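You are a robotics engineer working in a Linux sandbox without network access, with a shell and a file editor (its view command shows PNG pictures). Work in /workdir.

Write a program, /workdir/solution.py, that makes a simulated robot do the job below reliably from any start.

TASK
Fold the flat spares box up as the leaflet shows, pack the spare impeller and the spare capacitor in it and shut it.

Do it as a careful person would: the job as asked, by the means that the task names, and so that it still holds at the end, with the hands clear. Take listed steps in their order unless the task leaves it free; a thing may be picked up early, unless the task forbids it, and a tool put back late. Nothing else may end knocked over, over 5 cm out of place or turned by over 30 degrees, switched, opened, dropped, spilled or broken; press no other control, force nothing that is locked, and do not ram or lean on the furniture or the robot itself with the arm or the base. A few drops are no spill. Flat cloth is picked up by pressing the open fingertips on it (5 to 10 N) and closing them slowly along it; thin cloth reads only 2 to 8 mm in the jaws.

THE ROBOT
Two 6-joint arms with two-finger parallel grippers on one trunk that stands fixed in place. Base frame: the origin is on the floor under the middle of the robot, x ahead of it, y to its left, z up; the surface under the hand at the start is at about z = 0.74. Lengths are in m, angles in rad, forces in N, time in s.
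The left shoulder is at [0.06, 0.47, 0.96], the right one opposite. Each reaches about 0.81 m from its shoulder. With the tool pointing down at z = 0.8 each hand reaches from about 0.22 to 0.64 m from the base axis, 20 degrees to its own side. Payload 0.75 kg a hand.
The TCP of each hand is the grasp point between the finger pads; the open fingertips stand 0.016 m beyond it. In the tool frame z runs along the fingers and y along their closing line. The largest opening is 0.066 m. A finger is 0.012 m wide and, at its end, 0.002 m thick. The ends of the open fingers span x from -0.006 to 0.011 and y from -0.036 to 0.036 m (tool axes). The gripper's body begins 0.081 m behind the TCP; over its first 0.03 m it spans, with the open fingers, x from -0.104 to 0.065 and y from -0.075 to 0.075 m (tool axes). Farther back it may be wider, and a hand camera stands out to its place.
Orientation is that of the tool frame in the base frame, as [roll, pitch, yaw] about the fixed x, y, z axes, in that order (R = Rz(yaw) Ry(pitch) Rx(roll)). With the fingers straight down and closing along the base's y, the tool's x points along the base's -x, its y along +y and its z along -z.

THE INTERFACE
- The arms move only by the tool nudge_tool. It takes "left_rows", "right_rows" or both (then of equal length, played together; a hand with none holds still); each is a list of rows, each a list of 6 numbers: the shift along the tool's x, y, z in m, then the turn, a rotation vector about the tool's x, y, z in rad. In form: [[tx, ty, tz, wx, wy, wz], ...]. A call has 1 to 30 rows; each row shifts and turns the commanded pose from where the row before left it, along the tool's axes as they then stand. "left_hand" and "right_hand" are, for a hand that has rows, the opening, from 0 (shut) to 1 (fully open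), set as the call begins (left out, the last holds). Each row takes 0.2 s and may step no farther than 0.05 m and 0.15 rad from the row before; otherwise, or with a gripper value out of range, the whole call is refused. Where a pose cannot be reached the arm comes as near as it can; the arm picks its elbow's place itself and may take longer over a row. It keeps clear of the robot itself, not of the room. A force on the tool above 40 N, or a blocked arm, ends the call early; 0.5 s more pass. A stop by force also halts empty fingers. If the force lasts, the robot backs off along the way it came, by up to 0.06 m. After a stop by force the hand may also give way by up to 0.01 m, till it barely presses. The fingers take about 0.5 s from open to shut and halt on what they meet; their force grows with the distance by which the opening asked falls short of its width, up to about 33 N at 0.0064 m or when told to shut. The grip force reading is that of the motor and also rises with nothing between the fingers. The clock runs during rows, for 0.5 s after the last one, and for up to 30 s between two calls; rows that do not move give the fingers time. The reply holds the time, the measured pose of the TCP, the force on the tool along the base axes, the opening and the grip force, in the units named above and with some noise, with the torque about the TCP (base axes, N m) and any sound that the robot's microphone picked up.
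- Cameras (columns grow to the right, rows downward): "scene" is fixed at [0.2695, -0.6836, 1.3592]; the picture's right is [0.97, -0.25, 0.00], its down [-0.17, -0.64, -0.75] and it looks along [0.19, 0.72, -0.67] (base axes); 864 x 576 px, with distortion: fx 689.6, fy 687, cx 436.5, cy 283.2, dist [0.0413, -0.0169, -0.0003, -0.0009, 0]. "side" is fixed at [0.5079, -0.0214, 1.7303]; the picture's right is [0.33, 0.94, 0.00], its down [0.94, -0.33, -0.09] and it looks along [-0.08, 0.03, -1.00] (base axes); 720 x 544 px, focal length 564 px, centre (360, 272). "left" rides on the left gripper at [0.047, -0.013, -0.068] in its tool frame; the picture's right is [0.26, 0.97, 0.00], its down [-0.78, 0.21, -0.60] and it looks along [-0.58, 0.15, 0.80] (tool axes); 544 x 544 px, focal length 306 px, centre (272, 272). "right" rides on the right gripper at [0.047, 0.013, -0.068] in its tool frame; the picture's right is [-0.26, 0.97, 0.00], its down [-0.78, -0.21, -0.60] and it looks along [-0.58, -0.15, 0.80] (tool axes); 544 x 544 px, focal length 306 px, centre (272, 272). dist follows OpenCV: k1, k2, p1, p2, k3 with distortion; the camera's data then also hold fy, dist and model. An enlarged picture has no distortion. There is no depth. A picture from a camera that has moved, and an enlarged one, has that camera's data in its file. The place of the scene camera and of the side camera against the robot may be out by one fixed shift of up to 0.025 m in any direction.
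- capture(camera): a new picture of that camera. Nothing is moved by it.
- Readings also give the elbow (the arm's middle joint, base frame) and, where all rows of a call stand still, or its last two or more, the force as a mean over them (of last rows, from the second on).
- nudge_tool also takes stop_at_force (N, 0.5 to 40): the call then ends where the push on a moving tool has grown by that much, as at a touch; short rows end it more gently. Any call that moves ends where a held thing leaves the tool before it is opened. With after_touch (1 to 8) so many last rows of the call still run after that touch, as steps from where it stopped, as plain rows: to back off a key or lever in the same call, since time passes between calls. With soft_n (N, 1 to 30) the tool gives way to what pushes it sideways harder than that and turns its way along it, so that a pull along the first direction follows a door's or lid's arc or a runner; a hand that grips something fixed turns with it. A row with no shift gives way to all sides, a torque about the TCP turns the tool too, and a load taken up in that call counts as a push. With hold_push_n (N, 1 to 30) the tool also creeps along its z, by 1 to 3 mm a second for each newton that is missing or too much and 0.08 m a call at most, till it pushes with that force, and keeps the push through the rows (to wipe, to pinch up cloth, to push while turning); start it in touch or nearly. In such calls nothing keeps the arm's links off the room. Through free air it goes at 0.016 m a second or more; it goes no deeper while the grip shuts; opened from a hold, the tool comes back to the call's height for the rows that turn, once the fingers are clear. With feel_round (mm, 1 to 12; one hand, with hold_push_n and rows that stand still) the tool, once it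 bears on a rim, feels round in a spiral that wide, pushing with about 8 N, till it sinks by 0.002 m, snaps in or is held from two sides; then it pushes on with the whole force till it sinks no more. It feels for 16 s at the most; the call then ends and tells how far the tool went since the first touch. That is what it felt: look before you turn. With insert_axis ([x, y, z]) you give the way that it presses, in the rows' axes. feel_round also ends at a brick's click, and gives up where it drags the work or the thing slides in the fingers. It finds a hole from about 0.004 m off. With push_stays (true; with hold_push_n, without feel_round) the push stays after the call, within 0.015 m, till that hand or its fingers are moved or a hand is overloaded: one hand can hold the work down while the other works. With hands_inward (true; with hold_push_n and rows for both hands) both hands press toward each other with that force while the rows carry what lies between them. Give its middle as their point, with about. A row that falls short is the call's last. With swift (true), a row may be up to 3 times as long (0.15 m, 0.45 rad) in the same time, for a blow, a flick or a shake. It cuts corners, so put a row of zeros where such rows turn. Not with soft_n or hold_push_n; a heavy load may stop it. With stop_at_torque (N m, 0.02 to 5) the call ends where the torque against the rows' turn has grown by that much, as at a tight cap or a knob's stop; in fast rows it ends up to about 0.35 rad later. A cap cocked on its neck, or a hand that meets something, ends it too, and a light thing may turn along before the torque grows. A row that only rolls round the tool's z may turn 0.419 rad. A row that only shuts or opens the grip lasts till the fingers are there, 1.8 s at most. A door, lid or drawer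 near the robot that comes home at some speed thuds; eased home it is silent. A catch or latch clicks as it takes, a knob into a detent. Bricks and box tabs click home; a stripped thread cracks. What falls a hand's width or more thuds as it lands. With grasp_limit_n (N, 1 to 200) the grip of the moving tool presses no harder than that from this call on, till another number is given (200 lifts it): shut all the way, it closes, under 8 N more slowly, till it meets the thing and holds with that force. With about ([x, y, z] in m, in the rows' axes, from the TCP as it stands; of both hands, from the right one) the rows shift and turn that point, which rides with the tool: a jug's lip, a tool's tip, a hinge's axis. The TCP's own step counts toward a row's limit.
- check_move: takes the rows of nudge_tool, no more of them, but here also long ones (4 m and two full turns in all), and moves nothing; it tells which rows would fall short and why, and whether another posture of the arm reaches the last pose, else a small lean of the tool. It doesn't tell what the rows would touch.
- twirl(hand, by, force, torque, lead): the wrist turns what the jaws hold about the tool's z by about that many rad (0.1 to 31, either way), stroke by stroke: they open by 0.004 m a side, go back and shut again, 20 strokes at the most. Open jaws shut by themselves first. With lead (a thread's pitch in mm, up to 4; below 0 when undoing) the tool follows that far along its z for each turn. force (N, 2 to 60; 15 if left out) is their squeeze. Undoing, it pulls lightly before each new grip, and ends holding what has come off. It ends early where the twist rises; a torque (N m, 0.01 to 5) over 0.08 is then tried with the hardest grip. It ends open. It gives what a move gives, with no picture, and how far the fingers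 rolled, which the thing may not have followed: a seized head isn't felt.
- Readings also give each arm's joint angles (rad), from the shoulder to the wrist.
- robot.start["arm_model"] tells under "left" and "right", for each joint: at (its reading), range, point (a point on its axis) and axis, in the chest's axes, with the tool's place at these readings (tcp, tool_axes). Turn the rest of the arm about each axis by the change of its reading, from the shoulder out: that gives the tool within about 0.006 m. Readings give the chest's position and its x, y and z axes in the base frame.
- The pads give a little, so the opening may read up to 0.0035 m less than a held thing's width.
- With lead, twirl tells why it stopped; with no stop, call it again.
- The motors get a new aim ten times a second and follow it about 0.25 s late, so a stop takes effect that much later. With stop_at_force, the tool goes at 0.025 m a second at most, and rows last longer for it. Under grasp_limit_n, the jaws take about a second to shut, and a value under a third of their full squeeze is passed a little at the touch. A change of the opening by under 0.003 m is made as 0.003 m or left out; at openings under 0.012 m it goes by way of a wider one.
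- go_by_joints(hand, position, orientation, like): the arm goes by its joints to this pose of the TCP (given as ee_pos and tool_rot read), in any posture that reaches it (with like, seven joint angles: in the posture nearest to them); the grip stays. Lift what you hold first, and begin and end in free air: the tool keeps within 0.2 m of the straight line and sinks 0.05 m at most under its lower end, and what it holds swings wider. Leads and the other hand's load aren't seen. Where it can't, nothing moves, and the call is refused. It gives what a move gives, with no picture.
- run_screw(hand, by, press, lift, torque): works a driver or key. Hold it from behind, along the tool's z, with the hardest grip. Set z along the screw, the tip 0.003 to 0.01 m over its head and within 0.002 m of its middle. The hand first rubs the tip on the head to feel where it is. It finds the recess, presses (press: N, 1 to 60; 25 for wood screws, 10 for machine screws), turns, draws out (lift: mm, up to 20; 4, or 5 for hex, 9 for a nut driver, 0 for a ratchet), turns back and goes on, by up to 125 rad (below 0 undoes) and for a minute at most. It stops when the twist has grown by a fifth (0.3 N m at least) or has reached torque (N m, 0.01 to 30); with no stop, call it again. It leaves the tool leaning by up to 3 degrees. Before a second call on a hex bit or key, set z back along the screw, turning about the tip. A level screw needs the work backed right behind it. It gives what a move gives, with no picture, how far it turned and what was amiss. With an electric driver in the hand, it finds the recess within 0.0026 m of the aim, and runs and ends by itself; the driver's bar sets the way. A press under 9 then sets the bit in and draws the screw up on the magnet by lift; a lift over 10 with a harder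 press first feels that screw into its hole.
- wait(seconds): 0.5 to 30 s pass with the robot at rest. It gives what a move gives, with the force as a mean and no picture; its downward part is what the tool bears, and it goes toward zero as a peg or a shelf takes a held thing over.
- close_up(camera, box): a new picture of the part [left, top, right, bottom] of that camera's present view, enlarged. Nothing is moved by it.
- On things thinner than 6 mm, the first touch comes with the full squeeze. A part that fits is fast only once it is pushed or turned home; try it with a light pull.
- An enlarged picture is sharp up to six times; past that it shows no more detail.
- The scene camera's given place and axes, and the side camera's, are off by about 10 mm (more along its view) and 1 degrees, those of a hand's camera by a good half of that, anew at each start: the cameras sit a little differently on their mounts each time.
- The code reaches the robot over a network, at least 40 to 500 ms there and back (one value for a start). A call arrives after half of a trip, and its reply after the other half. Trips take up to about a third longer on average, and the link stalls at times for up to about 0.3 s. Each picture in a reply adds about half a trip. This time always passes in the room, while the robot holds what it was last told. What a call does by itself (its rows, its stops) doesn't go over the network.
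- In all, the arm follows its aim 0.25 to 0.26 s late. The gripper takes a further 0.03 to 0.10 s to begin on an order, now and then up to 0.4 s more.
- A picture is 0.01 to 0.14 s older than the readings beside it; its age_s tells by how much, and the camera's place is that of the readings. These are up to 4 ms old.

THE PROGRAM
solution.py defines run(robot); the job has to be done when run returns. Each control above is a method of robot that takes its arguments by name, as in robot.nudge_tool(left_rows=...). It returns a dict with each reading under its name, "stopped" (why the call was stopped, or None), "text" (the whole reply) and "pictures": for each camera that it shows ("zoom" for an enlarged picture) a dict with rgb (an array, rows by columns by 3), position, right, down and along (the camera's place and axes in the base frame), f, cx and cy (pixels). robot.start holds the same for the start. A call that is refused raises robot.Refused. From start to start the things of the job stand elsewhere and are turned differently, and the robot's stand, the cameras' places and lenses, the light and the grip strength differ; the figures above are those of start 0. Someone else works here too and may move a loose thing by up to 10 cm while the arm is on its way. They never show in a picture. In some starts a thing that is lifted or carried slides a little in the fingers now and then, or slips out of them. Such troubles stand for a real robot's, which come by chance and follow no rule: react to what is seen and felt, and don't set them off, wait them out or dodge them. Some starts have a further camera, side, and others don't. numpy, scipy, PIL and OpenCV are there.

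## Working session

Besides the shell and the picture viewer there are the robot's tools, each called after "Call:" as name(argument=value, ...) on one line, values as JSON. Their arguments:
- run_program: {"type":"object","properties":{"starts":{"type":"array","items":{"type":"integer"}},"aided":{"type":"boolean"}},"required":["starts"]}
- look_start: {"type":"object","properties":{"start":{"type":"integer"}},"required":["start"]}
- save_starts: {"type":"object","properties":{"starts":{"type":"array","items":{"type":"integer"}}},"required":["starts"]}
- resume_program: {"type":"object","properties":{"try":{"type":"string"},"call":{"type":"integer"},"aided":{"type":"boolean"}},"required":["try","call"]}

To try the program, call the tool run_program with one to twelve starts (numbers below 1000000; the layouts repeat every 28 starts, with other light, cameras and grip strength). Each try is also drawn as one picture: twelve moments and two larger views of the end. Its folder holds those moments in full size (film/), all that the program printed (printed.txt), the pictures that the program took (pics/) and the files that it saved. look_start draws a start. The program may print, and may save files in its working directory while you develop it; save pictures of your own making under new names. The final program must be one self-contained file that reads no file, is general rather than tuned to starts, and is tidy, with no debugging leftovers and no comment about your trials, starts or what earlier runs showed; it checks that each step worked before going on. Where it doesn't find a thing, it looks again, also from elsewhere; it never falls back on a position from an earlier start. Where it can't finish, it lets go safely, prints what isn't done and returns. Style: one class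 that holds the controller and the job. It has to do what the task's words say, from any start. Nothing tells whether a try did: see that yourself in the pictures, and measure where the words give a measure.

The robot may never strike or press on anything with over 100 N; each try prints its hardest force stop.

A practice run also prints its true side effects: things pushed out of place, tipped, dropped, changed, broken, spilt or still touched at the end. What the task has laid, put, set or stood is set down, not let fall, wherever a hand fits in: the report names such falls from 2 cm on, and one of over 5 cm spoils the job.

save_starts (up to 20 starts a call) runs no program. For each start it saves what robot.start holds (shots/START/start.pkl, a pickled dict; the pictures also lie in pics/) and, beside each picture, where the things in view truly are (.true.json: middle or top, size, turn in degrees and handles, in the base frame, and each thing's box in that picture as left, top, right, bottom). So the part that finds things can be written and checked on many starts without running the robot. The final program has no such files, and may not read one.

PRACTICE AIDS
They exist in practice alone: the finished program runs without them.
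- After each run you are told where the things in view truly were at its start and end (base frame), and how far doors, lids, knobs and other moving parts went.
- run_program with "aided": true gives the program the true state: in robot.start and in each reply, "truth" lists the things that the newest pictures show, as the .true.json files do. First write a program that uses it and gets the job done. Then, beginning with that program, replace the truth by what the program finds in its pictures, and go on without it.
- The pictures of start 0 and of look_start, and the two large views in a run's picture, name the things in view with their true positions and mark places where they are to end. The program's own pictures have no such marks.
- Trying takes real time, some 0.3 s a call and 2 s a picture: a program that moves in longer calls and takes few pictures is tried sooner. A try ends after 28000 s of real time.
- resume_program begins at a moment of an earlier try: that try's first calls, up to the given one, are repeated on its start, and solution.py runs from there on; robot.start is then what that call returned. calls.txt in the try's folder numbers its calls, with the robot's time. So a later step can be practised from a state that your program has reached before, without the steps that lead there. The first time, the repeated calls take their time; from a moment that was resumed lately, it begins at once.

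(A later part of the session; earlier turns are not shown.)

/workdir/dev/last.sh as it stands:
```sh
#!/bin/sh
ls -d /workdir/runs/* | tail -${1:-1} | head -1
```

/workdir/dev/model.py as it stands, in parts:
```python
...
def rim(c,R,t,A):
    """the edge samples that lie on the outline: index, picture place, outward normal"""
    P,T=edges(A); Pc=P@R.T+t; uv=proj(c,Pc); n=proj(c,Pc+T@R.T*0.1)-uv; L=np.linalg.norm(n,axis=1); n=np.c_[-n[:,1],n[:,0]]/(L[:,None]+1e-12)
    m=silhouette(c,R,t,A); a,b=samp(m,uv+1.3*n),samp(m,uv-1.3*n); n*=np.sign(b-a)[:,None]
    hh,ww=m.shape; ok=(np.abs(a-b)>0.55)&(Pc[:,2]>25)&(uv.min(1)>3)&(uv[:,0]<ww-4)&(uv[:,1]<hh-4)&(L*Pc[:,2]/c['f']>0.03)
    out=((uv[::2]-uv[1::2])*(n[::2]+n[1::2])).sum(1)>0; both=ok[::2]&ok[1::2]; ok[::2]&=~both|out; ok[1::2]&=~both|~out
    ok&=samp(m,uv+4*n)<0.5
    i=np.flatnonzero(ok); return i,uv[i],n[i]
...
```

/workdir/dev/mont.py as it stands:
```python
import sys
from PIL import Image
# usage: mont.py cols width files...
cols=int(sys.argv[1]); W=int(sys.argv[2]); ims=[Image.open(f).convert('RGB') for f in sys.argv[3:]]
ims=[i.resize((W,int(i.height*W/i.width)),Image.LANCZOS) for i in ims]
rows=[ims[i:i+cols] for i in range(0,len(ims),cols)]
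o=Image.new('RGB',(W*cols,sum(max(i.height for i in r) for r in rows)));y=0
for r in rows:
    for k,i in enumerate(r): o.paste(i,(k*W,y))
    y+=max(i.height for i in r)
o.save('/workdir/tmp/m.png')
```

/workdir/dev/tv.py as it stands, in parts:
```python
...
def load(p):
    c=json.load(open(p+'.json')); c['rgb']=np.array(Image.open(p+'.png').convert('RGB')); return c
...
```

```bash
cd /workdir; cat dev/pb.py; cat dev/e28.py
```

```text
X_,Y_=np.array([1.,0,0]),np.array([0,1.,0])
def ear(x,h,s,e,top=160,r=36,z=35,a0=-22):
    """e: -1 front, +1 back"""
    c=np.array([96.5*s,73.3*e,z]); x.tip[h]=TIP(); sg=s*e; v=Y_*e*r
    def G(a,R0,dz=0): Q=turn(UP,sg*a); return c+Q@v+[0,0,dz],Q@R0
    def room(R0):
        q=x.solve(h,*G(a0,R0)); a=q[5]
        for k in range(0,top+1,20): q=x.solve(h,*G(k,R0),q)
        return max(abs(a),abs(q[5]))
    R0=min((tool(0),tool(180)),key=room); out=X_*s*6
    x.jmv(grip={h:48},**{h:G(a0,R0,50)}); x.look(h)
    x.mv(**{h:G(a0,R0)})
    x.mv(**{h:G(a0,R0)},grip={h:0},hold=3,tag='pinch')
    if x.mv(**{h:[G(a,R0) for a in np.linspace(a0,top,23)[1:]]},turn=.145,hold=1,tag='twist')['stopped']:
        x.mv(**{h:(x.aim(h)[0]+[0,0,55],None)},grip={h:26},tag='lost'); press(x,other(h),8); x.retruth(); return ear(x,h,s,e,top,r,z,a0)
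    x.call('wait',seconds=2.5)
    x.mv(**{h:[G(a,R0) for a in np.linspace(top,92,10)[1:]]},turn=.145)
    x.mv(**{h:[G(92,R0),G(92,R0,3),G(92,R0,25),G(92,R0,55)]},grip={h:26},tag='free'); x.retruth()
def front_ears(x):
    hold(x,'left',(0,170),tool(0,-15),F=8)
    for s in (-1,1): ear(x,'right',s,-1)
    unhold(x,'left')
def inner_start(x):
    L,h='left','right'; x.tip[L]=TIP(); x.tip[h]=np.array([2,-28,16])/1000; RL=tool(0,-20); P=np.array([-96.5,40,28.])
    R=turn(X_,52)@tool(90); T=np.array([0,-156,14.])
    x.jmv(grip={L:44,h:56},**{L:(P+[0,0,55],RL),h:(T+[0,-50,25],R)}); x.look(L); x.look(h,'f0',reach=36)
    x.mv(**{L:(P,RL)}); x.mv(**{L:(P,RL)},grip={L:0},hold=3,tag='pinch')
    x.mv(**{L:(P+[18,0,62],turn(Y_,18)@RL),h:(T+[0,-45,0],R)},step=10,tag='lift')
    x.mv(**{h:(T,R)},step=10,tag='under'); x.snap(h,'under')
    x.mv(**{L:(P,RL)},step=10,tag='down'); x.mv(**{L:[(P,RL),(P+[0,0,5],RL),(P+[0,0,60],RL),(P+[60,30,80],RL)]},grip={L:40},tag='rel'); x.retruth()
    hold(x,L,(0,30),tool(180,38),F=14)
    def G(a,r=76): return np.array([0,-76.7-r*np.cos(np.radians(a))-1.5,1.45+r*np.sin(np.radians(a))]),R
    x.mv(**{h:[G(a) for a in (20,30,40,50)]},step=8,tag='raise')
    x.mv(**{h:[G(a,72) for a in (60,70,80,90,96)]},step=8,hold=1,tag='raise'); x.call('wait',seconds=5)
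    p=G(50,72)[0]; x.mv(**{h:[G(a,72) for a in (80,65,50)]+[(p-R[:,2]*40,R)]},tag='free'); x.retruth()
def wall(f,u,r=23,z=1.45):
    t=min(u/3,10+max(0,u-45)*.45); T=place_panels({'front':f,'top':t,'inner':u-t})['inner']
    return T[0]@[0,-130.4-r,z]+T[1],turn(X_,90-f-u)@tool(90)
def spot(f,t,i,r):
    T=place_panels({'front':f,'top':t,'inner':i})['inner']
    return T[0]@[0,-130.4-r,0]+T[1]
def fix(x,h,tag='fix',k=1.):
    p,R=x.aim(h); e=x.at(h)[0]-p; return x.mv(**{h:(None,None,x.force[h]-k*e*[.7,.7,2.])},tag=tag,hold=1)
def roll_over(x):
    h='right'; x.tip[h]=np.array([2,29,16])/1000; Z=lambda n:x.zoom('scene',(0,-70,30),110,n)
    def G(y,z,t,f=None): return np.array([0,y,z]),turn(X_,t)@tool(90),f
    x.mv(**{h:[G(-170,90,45),G(-170,62,45),G(-145,60,45)]},grip={h:56}); x.look(h,'s0',reach=0)
    x.mv(**{h:[(spot(f,2,4,15),G(0,0,45)[1]) for f in(50,62,76,88)]},step=8,tag='up90'); Z('s1')
    x.mv(**{h:[G(-68,70,42),G(-58,68,40,[0,4,0])]},step=5,tag='break')
    x.mv(**{h:[G(-47,62,35),G(-41,51,30,[0,0,-3])]},step=5,tag='flat'); Z('s2')
    x.mv(**{h:[G(-42,39,20),G(-49,27,8,[0,0,-6])]},step=5,tag='down'); Z('s3')
    x.tip[h]=TIP()
    x.mv(**{h:[G(-75,20,4),G(-73.4,15,0,[0,0,-3])]},grip={h:0},step=3,hold=5,tag='squeeze',kw={'grasp_limit_n':30}); Z('s4')
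    x.mv(**{h:[G(-73.4,17,0,[0,0,0]),G(-73.4,24,0),G(-73.4,80,0)]},grip={h:40},tag='free',kw={'grasp_limit_n':300}); Z('s5')
def run(robot):
    x=C(robot,STATE)
    inner_start(x); x.mark('inner')
    roll_over(x); x.mark('front')
```

Call:
resume_program(try="047_start5", call=94, aided=true)

```text
start 5: the program crashed; ended at 231 s after 34 calls; force stops 1, the hardest at 40 N; side effects: sp box is still touched; sp box front is still touched; sp box inner is still touched; picture: runs/049_start5/film.png
truly, at the start (base frame, m): flat spares box middle [0.387, -0.017, 0.741], turned -14.0 degrees; spare impeller middle [0.534, -0.287, 0.752], turned -124.0 degrees; flat spares box inside top [0.387, -0.015, 0.743], turned -14.0 degrees; spare capacitor middle [0.41, 0.456, 0.752], turned 113.0 degrees; flat spares box inner wall middle [0.349, -0.166, 0.741], turned to 0.0 degrees (shut 90.0, open 0.0); flat spares box wall top middle [0.355, -0.14, 0.741], turned to -0.0 degrees (shut 90.0, open 0.0); flat spares box front wall middle [0.362, -0.114, 0.741], turned to -0.0 degrees (shut 90.0, open 0.0); flat spares box right front ear middle [0.478, -0.146, 0.741], turned to -0.0 degrees (shut 90.0, open 0.0); flat spares box left front ear middle [0.245, -0.087, 0.741], turned to -0.0 degrees (shut 90.0, open 0.0); flat spares box right side middle [0.503, -0.047, 0.741], turned to 0.0 degrees (shut 90.0, open 0.0); flat spares box left lid wing middle [0.329, 0.202, 0.741], turned to 0.0 degrees (shut 90.0, open 0.0); flat spares box left back ear middle [0.295, 0.109, 0.741], turned to 0.0 degrees (shut 90.0, open 0.0); flat spares box lid middle [0.435, 0.172, 0.741], turned to 0.0 degrees (shut 90.0, open 0.0); flat spares box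 left side middle [0.27, 0.012, 0.741], turned to 0.0 degrees (shut 90.0, open 0.0); flat spares box back wall middle [0.411, 0.08, 0.741], turned to -0.0 degrees (shut 90.0, open 0.0); flat spares box lid flap middle [0.457, 0.26, 0.741], turned to 0.0 degrees (shut 90.0, open 0.0)
truly, at the end (base frame, m): flat spares box middle [0.403, -0.022, 0.741], turned 5.0 degrees; spare impeller middle [0.534, -0.287, 0.752], turned -124.0 degrees; flat spares box inside top [0.403, -0.02, 0.743], turned 5.0 degrees; spare capacitor middle [0.41, 0.456, 0.752], turned 113.0 degrees; flat spares box wall top middle [0.41, -0.098, 0.788], turned to 95.0 degrees (shut 90.0, open 0.0); flat spares box inner wall middle [0.408, -0.072, 0.783], turned to 12.7 degrees (shut 90.0, open 0.0); flat spares box front wall middle [0.41, -0.1, 0.765], turned to 86.2 degrees (shut 90.0, open 0.0); flat spares box back wall middle [0.395, 0.078, 0.741], turned to 0.0 degrees (shut 90.0, open 0.0); flat spares box right front ear middle [0.476, -0.088, 0.764], turned to 93.3 degrees (shut 90.0, open 0.0); flat spares box left front ear middle [0.343, -0.097, 0.764], turned to 97.1 degrees (shut 90.0, open 0.0); flat spares box right side middle [0.499, -0.014, 0.765], turned to 91.4 degrees (shut 90.0, open 0.0); flat spares box left side middle [0.308, -0.03, 0.765], turned to 91.7 degrees (shut 90.0, open 0.0); flat spares box right back ear middle [0.505, 0.083, 0.765], turned to -31.6 degrees (shut 90.0, open 0.0); flat spares box left back ear middle [0.286, 0.064, 0.765], turned to -30.9 degrees (shut 90.0, open 0.0); flat spares box lid middle [0.387, 0.173, 0.742], turned to -0.0 degrees (shut 90.0, open 0.0); flat spares box right lid wing middle [0.496, 0.185, 0.742], turned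 to 0.6 degrees (shut 90.0, open 0.0)
truly, parts that move: flat spares box inner wall turns from 90 (shut) to 0 (open) degrees: 0 at the start, 0 to 12.7 on the way, 12.7 at the end; flat spares box wall top turns from 90 (shut) to 0 (open) degrees: -0 at the start, -0 to 95 on the way, 95 at the end; flat spares box front wall turns from 90 (shut) to 0 (open) degrees: -0 at the start, -0 to 91.5 on the way, 86.2 at the end; flat spares box right front ear turns from 90 (shut) to 0 (open) degrees: -0 at the start, -0 to 113.7 on the way, 93.3 at the end; flat spares box left front ear turns from 90 (shut) to 0 (open) degrees: -0 at the start, -0 to 113.7 on the way, 97.1 at the end; flat spares box right side turns from 90 (shut) to 0 (open) degrees: 0 at the start, 0 to 91.4 on the way, 91.4 at the end; flat spares box left lid wing turns from 90 (shut) to 0 (open) degrees: 0 at the start, 0 to 0.7 on the way, 0.7 at the end; flat spares box left back ear turns from 90 (shut) to 0 (open) degrees: 0 at the start, -31 to 0 on the way, -30.9 at the end
Traceback (most recent call last):
  File "solution.py", line 521, in run
    roll_over(x); x.mark('front')
    ~~~~~~~~~^^^
  File "solution.py", line 517, in roll_over
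    x.mv(**{h:[G(-73.4,17,0,[0,0,0]),G(-73.4,24,0),G(-73.4,80,0)]},grip={h:40},tag='free',kw={'grasp_limit_n':300}); Z('s5')
    ~~~~^^^^^^^^^^^^^^^^^^^^^^^^^^^^^^^^^^^^^^^^^^^^^^^^^^^^^^^^^^^^^^^^^^^^^^^^^^^^^^^^^^^^^^^^^^^^^^^^^^^^^^^^^^^
  File "solution.py", line 355, in mv
    return s.follow(qs,fs,grip,tag,**kw)
           ~~~~~~~~^^^^^^^^^^^^^^^^^^^^^
  File "solution.py", line 320, in follow
    r=s.call('nudge_tool',**{h+'_rows':v[a:a+30] for h,v in rows.items()},**{h+'_hand':g/66. for h,g in grip.items()},**kw)
  File "solution.py", line 251, in call
    def call(s,name,**kw): s.calls+=1; return s.note(getattr(s.r,name)(**kw))
                                                     ~~~~~~~~~~~~~~~~~^^^^^^
Refused: 300 is not a number from 1 to 200
```

```bash
cd /workdir; d=$(dev/last.sh); cat $d/log.txt; python dev/mont.py 2 600 $d/s[1-4].png
```

```text
  look l 96 76 0.92 [-8  5  0] [ 1  0 -1]
  look r 97 63 0.41 [0 0 0] [2 1 0]
pinch l -95,39,27 e 1,-1,-1 F -6,8,2 g 1.8/33 | ear+=89 ear-=89 side+=89 rear-=-31 side-=90 rear+=-32 @[394, -30, 742] 3 0
lift l -79,41,89 e 0,1,-1 F -7,9,1 g 1.8/33 | side-=91 @[398, -29, 777] 2 17
lift r 2,-202,13 e 2,-1,-1 F -5,-2,4 g 55.9/0 |  
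under r 2,-158,13 e 2,-2,-1 F -6,-3,5 g 55.9/0 |  
down l -97,42,27 e -1,2,-1 F 1,0,8 g 1.8/33 | inner=1 top=2 front=4 @[392, -27, 742] 3 0
rel l -37,70,108 e -1,0,0 F -4,3,-4 g 39.8/0 | front=3 @[392, -26, 743] 3 1
  look l 107 50 0.58 [ -2 -13   2] [ 1  0 -1]
raise r 2,-132,55 e 2,-5,-4 F -1,-5,-8 g 56.1/1 | inner=7 top=8 front=33 @[395, -28, 741] 3 0
raise r 3,-74,71 e 3,-4,-2 F -6,-8,4 g 56.1/0 | inner=2 top=4 front=89 
free r -2,-156,80 e -2,0,-1 F 7,4,-4 g 55.9/0 | inner=1 top=1 front=50 @[396, -28, 741] 3 0
MARK inner 113
  look r 115 42 0.49 [0 0 0] [-1  0  0]
up90 r 3,-80,69 e 3,-2,-1 F -6,-6,5 g 55.7/0 | front=84 @[396, -29, 741] 3 0
break r 7,-68,67 e 7,-10,-1 F -10,-21,8 g 54.6/0 | top=11 front=92 ear+=114 ear-=114 side-=90 @[399, -27, 741] 4 0
STOP stopped in row 6 (right hand): the force on the tool passed its limit at 40 N (the readings are from after the stop); the commanded pose is now the measured one
flat r 13,-54,62 e 0,0,0 F -2,-3,9 g 56.1/0 | top=80 ear+=106 ear-=106 @[404, -21, 741] 5 0
down r 13,-46,58 e 13,3,31 F -13,-21,32 g 54.3/0 | inner=6 top=88 ear+=104 ear-=107 @[404, -20, 741] 5 0
squeeze r 11,-62,55 e 11,12,40 F -14,-15,35 g 15.4/34 | inner=13 top=95 front=86 ear+=93 ear-=97 side+=91 side-=92 @[403, -22, 741] 5 0
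```

View /workdir/tmp/m.png

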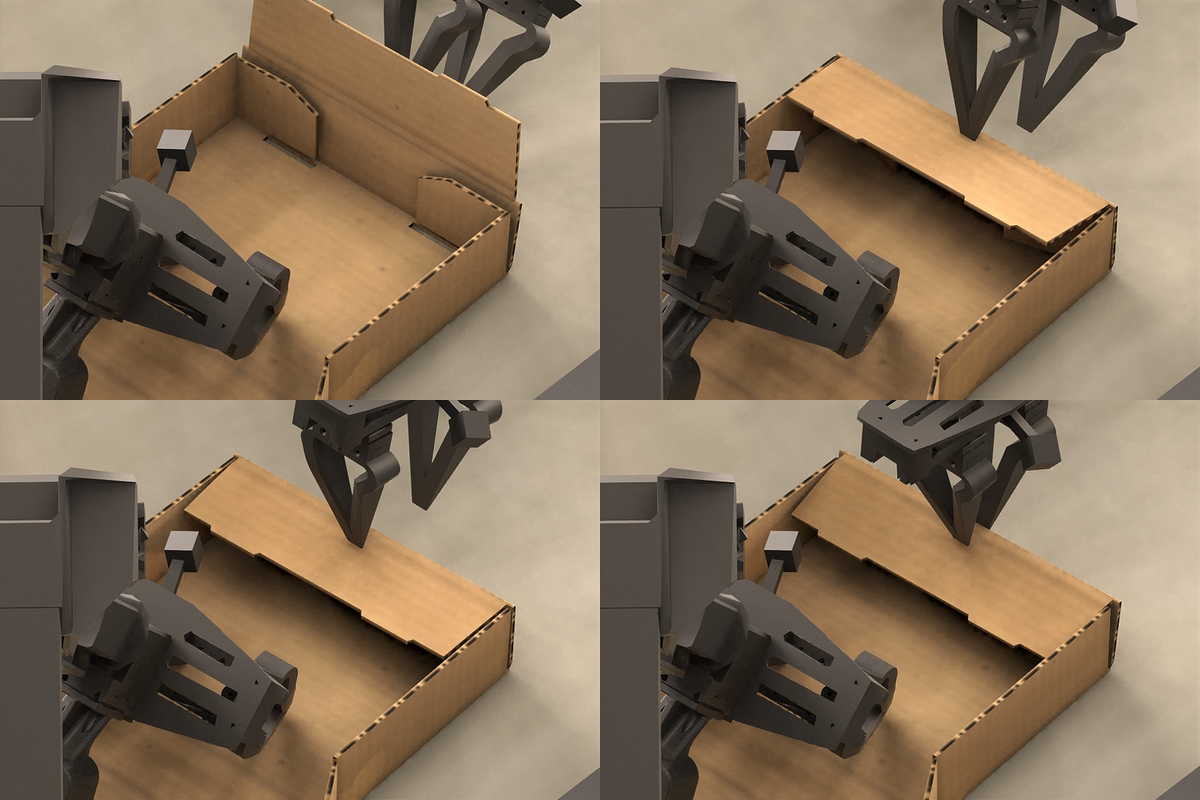

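```bash
cd /workdir; cat dev/model.py; cat dev/fing.py; cat dev/off.py; cat dev/kin.py; cat dev/lib.py
```

```text
import cv2
CARD=2.9
def _panels():
    """name: (parent, point on the crease, flat direction away from it, outline), mm in the box frame"""
    def both(half): return half+[(-a,b) for a,b in half[::-1]]
    P={'base':(None,None,None,both([(96.5,-76.7),(96.5,76.5)])),
       'front':('base',(0,-76.7),(0,-1),both([(98,-123.7),(98,-76.7)])),
       'top':('front',(0,-123.7),(0,-1),both([(94,-130.4),(94,-123.7)])),
       'inner':('top',(0,-130.4),(0,-1),both([(90.8,-175.6),(94,-130.4)])),
       'back':('base',(0,76.5),(0,1),both([(96.7,76.5),(96.7,123.4)])),
       'lid':('back',(0,123.4),(0,1),both([(92.8,123.4),(92.8,266.5)])),
       'flap':('lid',(0,266.5),(0,1),both([(87.2,266.5),(76.2,305)]))}
    for s,k in ((1,'+'),(-1,'-')):
        def side(pts): return [(s*a,b) for a,b in pts][::s]
        P['side'+k]=('base',(96.5*s,0),(s,0),side([(96.5,-73.3),(144,-73.3),(144,73.3),(96.5,73.3)]))
        P['ear'+k]=('side'+k,(0,-73.3),(0,-1),side([(100.4,-132.8),(132.5,-132.8),(142.3,-113.6),(142.3,-73.3),(100.4,-73.3)]))
        P['rear'+k]=('side'+k,(0,73.3),(0,1),side([(100.4,73.3),(142.3,73.3),(142.3,109),(132.3,127.8),(100.4,127.8)]))
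        P['wing'+k]=('lid',(92.1*s,0),(s,0),side([(92.8,130.5),(98,132),(109,141.5),(121,155.5),(131.4,172),(131.4,244),(92.8,259.5)]))
        P['tab'+k]=('inner',None,None,side([(38,-178.5),(69.5,-178.5),(70.6,-175.6),(37,-175.6)]))
    return P
PANELS=_panels()
TRUE={'front wall':'front','wall top':'top','inner wall':'inner','back wall':'back','lid':'lid','lid flap':'flap'}
for _w,_k in (('right','+'),('left','-')): TRUE.update({_w+' side':'side'+_k,_w+' front ear':'ear'+_k,_w+' back ear':'rear'+_k,_w+' lid wing':'wing'+_k})
def place_panels(A):
    """name: (R,t) taking flat coordinates to the box frame at crease angles A (degrees)"""
    T={}
    for n,(par,p,o,_) in PANELS.items():
        R,t=T[par] if par else (np.eye(3),np.zeros(3))
        if p is not None and A.get(n,0):
            c=np.array([*p,CARD/2]); Q=rv(np.array([o[1],-o[0],0])*np.radians(A[n])); R,t=R@Q,t+R@(c-Q@c)
        T[n]=R,t
    return T
def _samples():
    out=[]
    for i,(n,(_,_,_,poly)) in enumerate(PANELS.items()):
        loops=[np.array(poly,float)]
        for L in loops:
            for a,b in zip(L,np.roll(L,-1,0)):
                d=np.linalg.norm(b-a); m=int(d/5)
                for k in range(m):
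                    for z in (0,CARD): out.append((i,*(a+(b-a)*(k+.5)/m),z,*((b-a)/d),0))
    S=np.array(out); return S[:,0].astype(int),S[:,1:4],S[:,4:7]
SI,SP,ST=_samples()
SLOTS=[np.array([(s*35.3,-72.6),(s*72.5,-72.6),(s*72.5,-67.7),(s*35.3,-67.7)]) for s in (1,-1)]
def edges(A):
    T=place_panels(A); R=np.array([r for r,_ in T.values()])[SI]; t=np.array([t for _,t in T.values()])[SI]
    return np.einsum('nij,nj->ni',R,SP)+t,np.einsum('nij,nj->ni',R,ST)
def prisms(A):
    T=place_panels(A)
    return {n:np.array([(a,b,z) for z in (0,CARD) for a,b in PANELS[n][3]])@T[n][0].T+T[n][1] for n in PANELS}
def camR(c):
    R=np.column_stack([c['right'],c['down'],c['along']]); u,_,v=np.linalg.svd(R); return u@v
def proj(c,Pc):
    z=np.maximum(Pc[...,2],1e-3); a,b=Pc[...,0]/z,Pc[...,1]/z
    if 'dist' in c:
        k1,k2,p1,p2,k3=c['dist']; r=np.minimum(a*a+b*b,1.5); g=1+k1*r+k2*r*r+k3*r**3
        a,b=a*g+2*p1*a*b+p2*(r+2*a*a),b*g+p1*(r+2*b*b)+2*p2*a*b
    return np.stack([c['cx']-.5+c['f']*a,c['cy']-.5+c.get('fy',c['f'])*b],-1)
def samp(img,uv):
    sh=uv.shape[:-1]; m=uv.reshape(-1,2).astype('f4'); n=len(m); w=1024; m=np.vstack([m,np.zeros((-n%w,2),'f4')]).reshape(-1,w,2)
    o=cv2.remap(img,m[...,0],m[...,1],cv2.INTER_LINEAR,borderMode=cv2.BORDER_CONSTANT,borderValue=0)
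    return o.reshape(-1,*img.shape[2:])[:n].reshape(sh+img.shape[2:])
def hull_px(c,V,near=15.):
    """picture outline of the convex body with camera-frame corners V"""
    a,b=V[V[:,2]>=near],V[V[:,2]<near]
    if len(a)==0: return None
    if len(b):
        k=(a[:,None,2]-near)/(a[:,None,2]-b[None,:,2]); a=np.vstack([a,(a[:,None]+(b[None]-a[:,None])*k[...,None]).reshape(-1,3)])
    return cv2.convexHull(np.round(np.clip(proj(c,a),-1e5,1e5)*16).astype('i4'))
def silhouette(c,R,t,A):
    m=np.zeros(c['rgb'].shape[:2],'u1')
    for V in prisms(A).values():
        hp=hull_px(c,V@R.T+t)
        if hp is not None: cv2.fillConvexPoly(m,hp,1,shift=4)
    return m.astype('f4')
def rim(c,R,t,A):
    """the edge samples that lie on the outline: index, picture place, outward normal"""
    P,T=edges(A); Pc=P@R.T+t; uv=proj(c,Pc); n=proj(c,Pc+T@R.T*0.1)-uv; L=np.linalg.norm(n,axis=1); n=np.c_[-n[:,1],n[:,0]]/(L[:,None]+1e-12)
    m=silhouette(c,R,t,A); a,b=samp(m,uv+1.3*n),samp(m,uv-1.3*n); n*=np.sign(b-a)[:,None]
    hh,ww=m.shape; ok=(np.abs(a-b)>0.55)&(Pc[:,2]>25)&(uv.min(1)>3)&(uv[:,0]<ww-4)&(uv[:,1]<hh-4)&(L*Pc[:,2]/c['f']>0.03)
    out=((uv[::2]-uv[1::2])*(n[::2]+n[1::2])).sum(1)>0; both=ok[::2]&ok[1::2]; ok[::2]&=~both|out; ok[1::2]&=~both|~out
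    ok&=samp(m,uv+4*n)<0.5
    i=np.flatnonzero(ok); return i,uv[i],n[i]
def cardness(rgb):
    f=cv2.GaussianBlur(rgb.astype('f4'),(0,0),0.7); s=f.sum(2)+30; ch=(f[...,0]-f[...,2])/s; lum=s/3
    hi=np.percentile(ch,95); card=ch>0.8*hi
    known=((lum>0.45*np.median(lum[card]))|(ch>0.6*hi)).astype('f4')
    valid=cv2.erode(cv2.morphologyEx(known,cv2.MORPH_CLOSE,np.ones((13,13),'u1')),np.ones((5,5),'u1'),borderValue=0)
    return ch/np.median(ch[card]),valid
def track(c,R,t,A,free={},reach=30,sig=(0.05,15.)):
    """fit the box (R,t: box frame to camera frame, mm) and the crease angles named in free (name: spread) to a picture"""
    red,valid=cardness(c['rgb']); A0=dict(A); A=dict(A); R0,t0=R.copy(),t.copy(); names=list(free)
    if reach:
        i,uv,n=rim(c,R,t,A); i,n=i[::2],n[::2]; P=edges(A)[0][i]; best=(-1e9,); soft=cv2.GaussianBlur(np.clip(red,0,1),(0,0),2)
        if len(i)<8: return R,t,A,dict(n=0,share=0)
        g=np.arange(-reach,reach+1,3.); d=np.stack(np.meshgrid(g,g,[0.]),-1).reshape(-1,1,3); mid=P.mean(0)*[1,1,0]
        for a in np.radians(np.arange(-reach/5,reach/5+.1,1.5)):
            U=proj(c,((P-mid)@Rz(a).T+mid+d)@R.T+t); ui,uo=U-6*n,U+6*n
            sc=((samp(soft,ui)-samp(soft,uo))*samp(valid,ui)*samp(valid,uo)).sum(1)*(1-0.15*(d[:,0]**2).sum(1)/reach**2); k=np.argmax(sc)
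            if sc[k]>best[0]: best=(sc[k],a,d[k,0])
        R,t=R@Rz(best[1]),t+R@(best[2]+mid-Rz(best[1])@mid)
    W=np.diag(np.r_[np.repeat(sig,3),[free[k] for k in names]]**-2.)
    for rng in (14,10,7,5,3,2):
        i,uv,n=rim(c,R,t,A)
        if len(i)<12: return R,t,A,dict(n=0,share=0)
        k=np.arange(-rng-1,rng+1.1,0.5); S=uv[:,None]+k[None,:,None]*n[:,None]
        v=samp(red,S); g=v[:,:-4]-v[:,4:]; kk=k[2:-2]; ok=samp(valid,S).min(1)>0.5
        j=np.argmax(g*np.exp(-0.3*(kk/rng)**2),1); gm=g[np.arange(len(j)),j]
        w=np.clip(g-0.6*gm[:,None],0,None)*(np.abs(kk-kk[j][:,None])<2); off=(w*kk).sum(1)/(w.sum(1)+1e-9)
        seen=ok.sum(); ok&=gm>0.13
        if ok.sum()<12: return R,t,A,dict(n=0,share=0)
        tgt,n,i=(uv+off[:,None]*n)[ok],n[ok],i[ok]
        for it in range(2):
            P=edges(A)[0][i]
            def res(P,e=np.zeros(6)): return ((proj(c,(P@R.T+t)@rv(e[:3]).T+e[3:])-tgt)*n).sum(1)
            r=res(P); J=np.stack([(res(P,e)-r)/1e-4 for e in np.eye(6)*1e-4]+[(res(edges({**A,m:A.get(m,0)+0.01})[0][i])-r)/0.01 for m in names],1)
            w=1/(1+(r/(0.25*rng))**2)/(0.5*rng)**2; dR=R@R0.T; pr=np.r_[logR(dR),t-dR@t0,[A.get(m,0)-A0.get(m,0) for m in names]]
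            Hs=J.T@(J*w[:,None])+W; d=-np.linalg.solve(Hs,J.T@(w*r)+W@pr); R,t=rv(d[:3])@R,rv(d[:3])@t+d[3:6]
            for m,e in zip(names,d[6:]): A[m]=A.get(m,0)+e
    good=np.abs(r)<1.3; sd=np.sqrt(np.diag(np.linalg.inv(Hs)))
    return R,t,A,dict(n=int(good.sum()),share=round(float(good.sum()/seen),2),sd=dict(zip(names,np.round(sd[6:],1))))
def overlay(c,R,t,A):
    im=np.ascontiguousarray(c['rgb']).copy()
    for u in rim(c,R,t,A)[1]: cv2.circle(im,(int(round(u[0])),int(round(u[1]))),1,(255,0,0),-1)
    return im
FP=np.array([0.007,-0.0028,0.0,0.0023,0.016,0.3468,0.0925,0.2081,0.4163])
def finger_lines(g,P=None):
    xa,xb,ya,yc,z,ax,ay,cx,cy=FP if P is None else P
    pts=[];tan=[];mid=[]
    for s in (1,-1):
        A=np.array([xa,s*(g/2+ya),z]);B=np.array([xb,s*(g/2+ya),z]);Cc=np.array([xa,s*(g/2+yc),z])
        for p,d,ks in ((B,np.array([-ax,s*ay,-1]),np.linspace(.002,.035,12)),(Cc,np.array([cx,s*cy,-1]),np.linspace(.002,.035,12)),(A,B-A,np.linspace(.12,.88,10))):
            for k in ks:
                q=p+d*k; pts.append(q); tan.append(unit(d)); mid.append([0,s*(g/2+0.001+0.25*(z-q[2]+.003)),q[2]-.003])
    return np.array(pts),np.array(tan),np.array(mid)
def nominal(c,p,R): return R.T@camR(c),R.T@(np.array(c['position'])-p)
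def finger_edges(c,Rc,t,g,rng,P=None):
    lum=np.log(cv2.GaussianBlur(c['rgb'].astype('f4'),(0,0),0.6).mean(2)+25)
    X,T,M=finger_lines(g,P); uv=proj(c,(X-t)@Rc); n=proj(c,(X+T*1e-4-t)@Rc)-uv; n=np.c_[-n[:,1],n[:,0]]; n/=np.linalg.norm(n,axis=1,keepdims=True)
    n*=np.sign(((uv-proj(c,(M-t)@Rc))*n).sum(1))[:,None]
    k=np.arange(-rng-1,rng+1.1,0.5); v=np.exp(samp(lum,uv[:,None]+k[None,:,None]*n[:,None])); gr=(v[:,4:]-v[:,:-4])/v.max(1,keepdims=True); kk=k[2:-2]
    i=np.argmax(gr,1); gm=gr[np.arange(len(i)),i]
    w=np.clip(gr-0.5*gm[:,None],0,None)*(np.abs(kk-kk[i][:,None])<2.5); off=(w*kk).sum(1)/(w.sum(1)+1e-9)
    return uv+off[:,None]*n,n,(gm>0.12)&(uv.min(1)>rng+2)&(uv.max(1)<541-rng)
def fit_mount(c,Rc,t,g,P=None):
    lum=np.log(cv2.GaussianBlur(c['rgb'].astype('f4'),(0,0),1.5).mean(2)+25)
    X,T,M=finger_lines(g,P); a=np.arange(-0.018,0.0181,0.001); D=np.stack(np.meshgrid(a,a,a[::2]),-1).reshape(-1,1,3)@Rc.T
    uv=proj(c,(X-t)@Rc); n=proj(c,(X+T*1e-4-t)@Rc)-uv; n=np.c_[-n[:,1],n[:,0]]; n/=np.linalg.norm(n,axis=1,keepdims=True)
    n*=np.sign(((uv-proj(c,(M-t)@Rc))*n).sum(1))[:,None]
    U=proj(c,(X-t-D)@Rc); ins=(U.min(-1)>6)&(U.max(-1)<537)
    sc=(np.clip(samp(lum,U+3*n)-samp(lum,U-3*n),-.2,.5)*ins).sum(1); d=np.r_[0,0,0,D[np.argmax(sc),0]]
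    for rng in (10,6,4,3):
        tgt,n,ok=finger_edges(c,rv(d[:3])@Rc,t+d[3:],g,rng,P)
        def res(d): return ((proj(c,(X-t-d[3:])@rv(d[:3])@Rc)-tgt)*n).sum(1)[ok]
        for it in range(3):
            r=res(d); J=np.stack([(res(d+e)-r)/1e-6 for e in np.eye(6)*1e-6],1); w=1/(1+(r/(0.25*rng))**2); Wp=np.diag(np.repeat([0.008,0.005],3)**-2.)*1.0
            d=d-np.linalg.solve(J.T@(J*w[:,None])+Wp,J.T@(w*r)+Wp@d)
    return d,(tgt,n,ok&(np.abs(np.where(ok,1,0))>0)),float(np.sqrt(np.median(r**2)))
import builtins,sys
s=open('/workdir/dev/base.py').read().replace("LOG=open('log.txt','w')","LOG=sys.stdout")
exec(s); exec(open('/workdir/dev/kin.py').read())
def jac(h,q):
    p,R=fk(h,q); J=np.zeros((6,6))
    for i in range(6):
        d=np.zeros(6); d[i]=1e-5; p2,R2=fk(h,q+d); J[:3,i]=(p2-p)/1e-5; J[3:,i]=logR(R2@R.T)/1e-5
    return J
exec(open('/workdir/dev/vis.py').read())
L1,A1,L2,L3=np.hypot(0.3,0.06),np.arctan2(0.06,0.3),0.3,0.2
QLO=np.array([-3.054,-1.815,0.035,-3.054,-1.833,-3.054]); QHI=np.array([3.054,1.222,3.107,3.054,2.199,3.054])
MIR=np.diag([1.,-1,1])
def Rz(a): c,s=np.cos(a),np.sin(a); return np.array([[c,-s,0],[s,c,0],[0,0,1]])
def Ry(a): c,s=np.cos(a),np.sin(a); return np.array([[c,0,s],[0,1,0],[-s,0,c]])
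def Rx(a): c,s=np.cos(a),np.sin(a); return np.array([[1,0,0],[0,c,-s],[0,s,c]])
SH=np.array([0.06,-0.47,0.96])
def fk(h,q,full=False):
    e=SH+Rz(q[0])@Ry(q[1]+A1)@[0,0,L1]; F=Rz(q[0])@Ry(q[1]+q[2]); w=e+F@[0,0,L2]
    R=F@Rz(q[3])@Ry(q[4])@Rz(q[5]); p=w+R@[0,0,L3]
    if h=='left': p,R,e,w=MIR@p,MIR@R@MIR,MIR@e,MIR@w
    return (p,R,e,w) if full else (p,R)
def ik(h,p,R,flip=False):
    if h=='left': p,R=MIR@p,MIR@R@MIR
    w=p-R[:,2]*L3-SH; d=np.linalg.norm(w)
    if d>L1+L2-1e-4: return None
    q1=np.arctan2(w[1],w[0]); a=np.arctan2(np.hypot(w[0],w[1]),w[2])
    up=a-np.arccos((L1*L1+d*d-L2*L2)/(2*L1*d)); fo=a+np.arccos((L2*L2+d*d-L1*L1)/(2*L2*d))
    M=(Rz(q1)@Ry(fo)).T@R; s=-1 if flip else 1
    q5=s*np.arccos(np.clip(M[2,2],-1,1)); q4=np.arctan2(s*M[1,2],s*M[0,2]); q6=np.arctan2(s*M[2,1],-s*M[2,0])
    return np.array([q1,up-A1,fo-up+A1,q4,q5,q6])
def joints(x,h): return np.array(x.last[h+'_joint angles'])[[0,1,3,4,5,6]]
def jgo(x,h,p,R,flip=False,tag='j'):
    q=ik(h,p,R,flip)
    r=x.note(x.r.go_by_joints(hand=h,position=list(map(float,p)),orientation=list(map(float,Rot.from_matrix(R).as_euler('xyz'))),like=list(map(float,np.insert(q,2,0)))))
    x.cmd[h]=(p,R); x.show([h],tag)
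import os,sys
os.chdir('/workdir/tmp'); exec(open('/workdir/solution.py').read().replace("LOG=open('log.txt','w')","LOG=__import__('sys').stdout").split('import base64')[0])
```

```bash
cd /workdir; sed '/^class X/,$d' dev/base.py; cat dev/ops.py dev/pa.py dev/e26.py dev/dry.py; for d in runs/0[34]*; do echo -n "$d $(ls $d/look*.pkl 2>/dev/null | wc -l); "; done
```

```text
import numpy as np, pickle
from PIL import Image
from scipy.spatial.transform import Rotation as Rot
np.set_printoptions(precision=4,suppress=True,linewidth=200)
def unit(v): v=np.asarray(v,float); return v/np.linalg.norm(v)
def rv(v): return Rot.from_rotvec(v).as_matrix()
def logR(R): return Rot.from_matrix(R).as_rotvec()
def frame(z,y):
    z=unit(z); y=np.asarray(y,float); y=unit(y-z*(y@z)); return np.column_stack([np.cross(y,z),y,z])
DOWN=frame([0,0,-1],[0,1,0])
H=('left','right')
LOG=open('log.txt','w')
_print=print
def print(*a): _print(*a,file=LOG,flush=True)
DATA=[]
def other(h): return H[h=='left']
def park(x,*hs):
    x.jmv(**{h:([-60,300,170],tool(0,-10)) if h=='left' else ([-60,-230,170],tool(180,-10)) for h in hs})
def drag(x,goal=(0.405,-0.05,0.0),gain=1.4):
    for k in range(3):
        o,B=x.true_box(); t=B.T@(np.array([*goal[:2],.74])-o)*1000; a=goal[2]-np.arctan2(B[1,0],B[0,0]); t[2]=0
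        if k and np.linalg.norm(t)<7 and abs(a)<0.04: break
        spot={'right':np.array([0,-90.,0]),'left':np.array([0,190.,0])}; R={'right':tool(180,-15),'left':tool(0,-15)}
        for h in H: x.tip[h]=TIP(0,0,-1)
        x.jmv(grip={h:66 for h in H},**{h:(spot[h]+[0,0,70],R[h]) for h in H})
        for h in H:
            if k==0: x.look(h,reach=45)
        x.mv(grip={h:0 for h in H},**{h:(spot[h]+[0,0,14],None) for h in H})
        x.mv(step=4,**{h:(spot[h]+[0,0,3],None,[0,0,-8]) for h in H},tag='press')
        x.mv(step=8,**{h:[(spot[h]+gain*(t*k+Rz(a*k)@spot[h]-spot[h])+[0,0,3],R[h]) for k in np.linspace(0,1,5)[1:]] for h in H})
        x.mv(grip={h:0 for h in H},**{h:[(x.aim(h)[0]+[0,0,8],None,[0,0,0]),(x.aim(h)[0]+[0,0,70],None)] for h in H},tag='up'); x.retruth()
def hold(x,h,p,R,F=14):
    x.tip[h]=np.array([(-3 if R[2,0]>0 else 7),0,16])/1000
    x.jmv(grip={h:66},**{h:([*p,75],R)}); x.look(h)
    x.mv(**{h:([*p,12],R)})
    x.mv(**{h:([*p,3],R,[0,0,-7])},step=3)
    for k in range(0 if DRY else 3):
        f=x.push(h)[2]-4
        if abs(f-F)<3: break
        x.mv(**{h:(None,None,x.force[h]-[0,0,np.clip(F-f,-8,9)])},tag='hold')
def unhold(x,h,dz=80):
    x.mv(**{h:[(x.aim(h)[0]+[0,0,6],None,[0,0,0]),(x.aim(h)[0]+[0,0,dz],None)]}); x.retruth()
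def tipshot(x,h,name,half=16):
    if DRY: return
    Rc,t=x.mount[h]; v=(x.tip[h]-t)@Rc; u=272+306*v[:2]/v[2]; k=306*half/1000/v[2]
    p=x.call('close_up',camera=h,box=[int(u[0]-k),int(u[1]-k),int(u[0]+k),int(u[1]+k)])['pictures']['zoom']; Image.fromarray(p['rgb']).save(name+'.png')
def press(x,h,F,tag='pr'):
    for k in range(0 if DRY else 3):
        f=x.push(h)[2]-4
        if abs(f-F)<3: break
        x.mv(**{h:(None,None,x.force[h]-[0,0,np.clip(F-f,-8,9)])},tag=tag)
def slit(x,h,s,lean,y=100,g=42.6):
    o=np.array([s,0,0.]); R0=tool(0,lean); sg=np.sign(R0[:,1]@o); ax=np.array([0,s,0.])
    x.tip[h]=np.array([7,sg*g/2,16])/1000
    def G(d,z,r=8,f=None): return o*(142.3+d)+[0,y,z],turn(ax,r)@R0,f
    for k in range(3):
        x.tip[h]=np.array([7,sg*g/2,16])/1000
        x.jmv(grip={h:g},**{h:G(6,80)[:2]}); x.look(h)
        x.mv(**{h:G(6,22)}); x.look(h,reach=0)
        x.mv(**{h:[G(6,8),G(6,0,f=[0,0,-2])]},step=4,tag='land'); z=x.at(h)[0][2]
        x.mv(**{h:[G(5,z+.4,f=[0,0,0]),G(-3,z+.4),G(-5,z-.5)]},step=2,tag='nudge'); tipshot(x,h,f'n{s+1}',45)
        d=x.at(h)[0]@o-142.3
        x.mv(**{h:[G(d-1,z,8,-o*2-3*UP)]+[G(d-2,z,r,-o*2-7*UP) for r in(6,4,2,0,-1)]},hold=1,tag='level'); tipshot(x,h,f'n{s+2}',45)
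        x.mv(**{h:G(d-1,z,0,-7*UP)},grip={h:0},hold=3,tag='shut')
        if DRY or 37<x.gap(h)<43: break
        x.mv(**{h:[G(d,z+6,0,[0,0,0]),G(d,50,0)]}); x.retruth()
    else: raise SystemExit('slit')
    x.tip[h][1]=-sg*.021
def carry(x,h,goal):
    o,B=x.true_box(); t=B.T@(np.array([*goal[:2],.74])-o)*1000; t[2]=0; a=-np.arctan2(B[1,0],B[0,0]); p,R=x.aim(h)
    x.mv(**{h:[(t*k+Rz(a*k)@p,Rz(a*k)@R) for k in(.25,.5,.75,1)]},step=12,turn=.06,tag='carry')
    if DRY: x.r.box=(*goal,0); x.note(x.r.rep())
    x.retruth()
def roll(x,h,s,lean,goal,top=52):
    p,R=x.aim(h); c=np.array([p[0]-3.9*s,0,1.5]); ax=np.array([0,-s,0]); p=p+[0,0,2]
    x.mv(**{h:[(c+turn(ax,a)@(p-c)+[0,0,min(a,10)*.2],turn(ax,a)@(R if a<3 else tool(0,lean)),[0,0,0]) for a in np.linspace(0,top,11)]},hold=1,tag='roll'); carry(x,h,goal)
    p,R=x.aim(h)
    x.mv(**{h:[(None,None),(p+[0,0,8],None),(p+[-s*5,0,30],None),(p+[-s*5,0,70],None)]},grip={h:52},tag='open'); x.retruth()
def side_over(x,h,s,lean,y=55):
    o=np.array([s,0,0.]); R=tool(0,lean); sg=np.sign(R[:,1]@o); x.tip[h]=np.array([7,sg*33,16])/1000
    def G(d,z,r=0): return o*(96.5+d)+[0,y,z],turn([0,-s,0],r)@R
    x.jmv(grip={h:66},**{h:G(52,85)}); x.look(h)
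    x.mv(**{h:[G(52,30),G(52,6)]})
    x.mv(**{h:[G(44,6),G(39,14),G(32,22,2),G(23,28,4),G(12,30,6),G(0,30,8),G(-22,31,10),G(-31,27,10),G(-35,20,10),G(-38,15,10)]},step=6,hold=1,tag='over')
    for k in range(1 if DRY else 6):
        x.mv(**{h:(None,None,x.force[h]-[0,0,np.clip(22-x.push(h)[2],-6,6)])},hold=7,tag='flat')
        if k>2 and x.at(h)[0][2]<16: break
    x.call('wait',seconds=4); x.show([h],'waited')
    x.mv(**{h:[(*G(-30,28,8),[0,0,0]),G(-22,36,4),G(-5,55),G(0,80)]},step=12,tag='off'); x.retruth()
def sides(x):
    slit(x,'left',1,-22); roll(x,'left',1,-10,(.415,-.01))
    slit(x,'left',-1,-10); roll(x,'left',-1,-10,(.385,-.03))
    park(x,'left'); hold(x,'right',(0,-50),tool(0,30),F=14)
    for s in (-1,1): side_over(x,'left',s,-20)
    unhold(x,'right')
def run(robot):
    x=C(robot,STATE)
    sides(x); x.mark('sides')
    if DRY: x.A={'side+':92,'side-':92}
    front_ears(x); x.mark('ears')
    inner_start(x); x.mark('inner')
    roll_over(x); x.mark('front')
import sys,os,types,json
os.chdir('/workdir/tmp'); src=open('/workdir/solution.py').read().replace("LOG=open('log.txt','w')","LOG=__import__('sys').stdout")
M={}; exec(src,M); M['DRY']=True
import numpy as np
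from scipy.spatial.transform import Rotation as Rot
class Fake:
    Refused=RuntimeError
    def __init__(s,box):
        s.p={'left':(np.array([.34,.1,1.01]),M['DOWN']),'right':(np.array([.32,-.15,1.04]),M['DOWN'])}; s.g={'left':1,'right':1}; s.t=0; s.box=box; s.start=s.rep()
    def rep(s):
        r={'stopped':None,'text':'','clock':s.t,'truth':[{'name':'flat spares box','centre':[s.box[0],s.box[1],.741],'yaw':s.box[2],'tilt':0}]}
        for h,(p,R) in s.p.items():
            q=M['ik'](h,p,R); q=np.zeros(6) if q is None else q
            r.update({h+'_ee_pos':p,h+'_tool_rot':Rot.from_matrix(R).as_euler('xyz'),h+'_force':np.zeros(3),h+'_finger_gap':s.g[h]*.066,h+'_finger_force':0,h+'_joint angles':np.insert(q,2,0)})
        return r
    def go_by_joints(s,hand,position,orientation,like=None): s.p[hand]=(np.array(position),Rot.from_euler('xyz',orientation).as_matrix()); s.t+=1; return s.rep()
    def wait(s,seconds): s.t+=seconds; return s.rep()
    def nudge_tool(s,**kw):
        for h in s.p:
            p,R=s.p[h]
            for w in kw.get(h+'_rows',[]): p=p+R@w[:3]; R=R@M['rv'](w[3:]); n=len(kw[h+'_rows'])
            s.p[h]=(p,R); s.g[h]=kw.get(h+'_hand',s.g[h])
        s.t+=0.2*n+0.7; return s.rep()
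f=Fake([float(v) for v in sys.argv[1:4]] or (0.405,-0.05,0)); M['run'](f); print('time',round(f.t))
runs/030_start5 3; runs/031_start5 3; runs/032_start5 6; runs/033_start5 8; runs/034_start5 12; runs/035_start5 10; runs/036_start5 14; runs/037_start5 6; runs/038_start5 13; runs/039_start5 7; runs/040_start5 13; runs/041_start5 1; runs/042_start5 3; runs/043_start5 4; runs/044_start5 7; runs/045_start5 14; runs/046_start5 7; runs/047_start5 7; runs/048_start5 4; runs/049_start5 4; 
```

```bash
cd /workdir; cat > tmp/v1.py <<'E'
exec(open('/workdir/dev/lib.py').read())
import glob
fs=sorted(glob.glob('/workdir/runs/049_start5/look*.pkl'))+sorted(glob.glob('/workdir/runs/047_start5/look*.pkl'))[:5]
ims=[]
for f in fs:
    c,R0,t0,A,R1,t1=pickle.load(open(f,'rb'))
    im=np.ascontiguousarray(c['rgb']).copy()
    for u in rim(c,R0,t0,A)[1]: cv2.circle(im,(int(round(u[0])),int(round(u[1]))),1,(0,0,255),-1)
    for u in rim(c,R1,t1,A)[1]: cv2.circle(im,(int(round(u[0])),int(round(u[1]))),1,(255,0,0),-1)
    ims.append(im)
Image.fromarray(np.vstack([np.hstack(ims[i:i+3]) for i in (0,3,6)])).resize((1500,1500)).save('/workdir/tmp/m.png')
E
python tmp/v1.py
```

```text
(no output)
```

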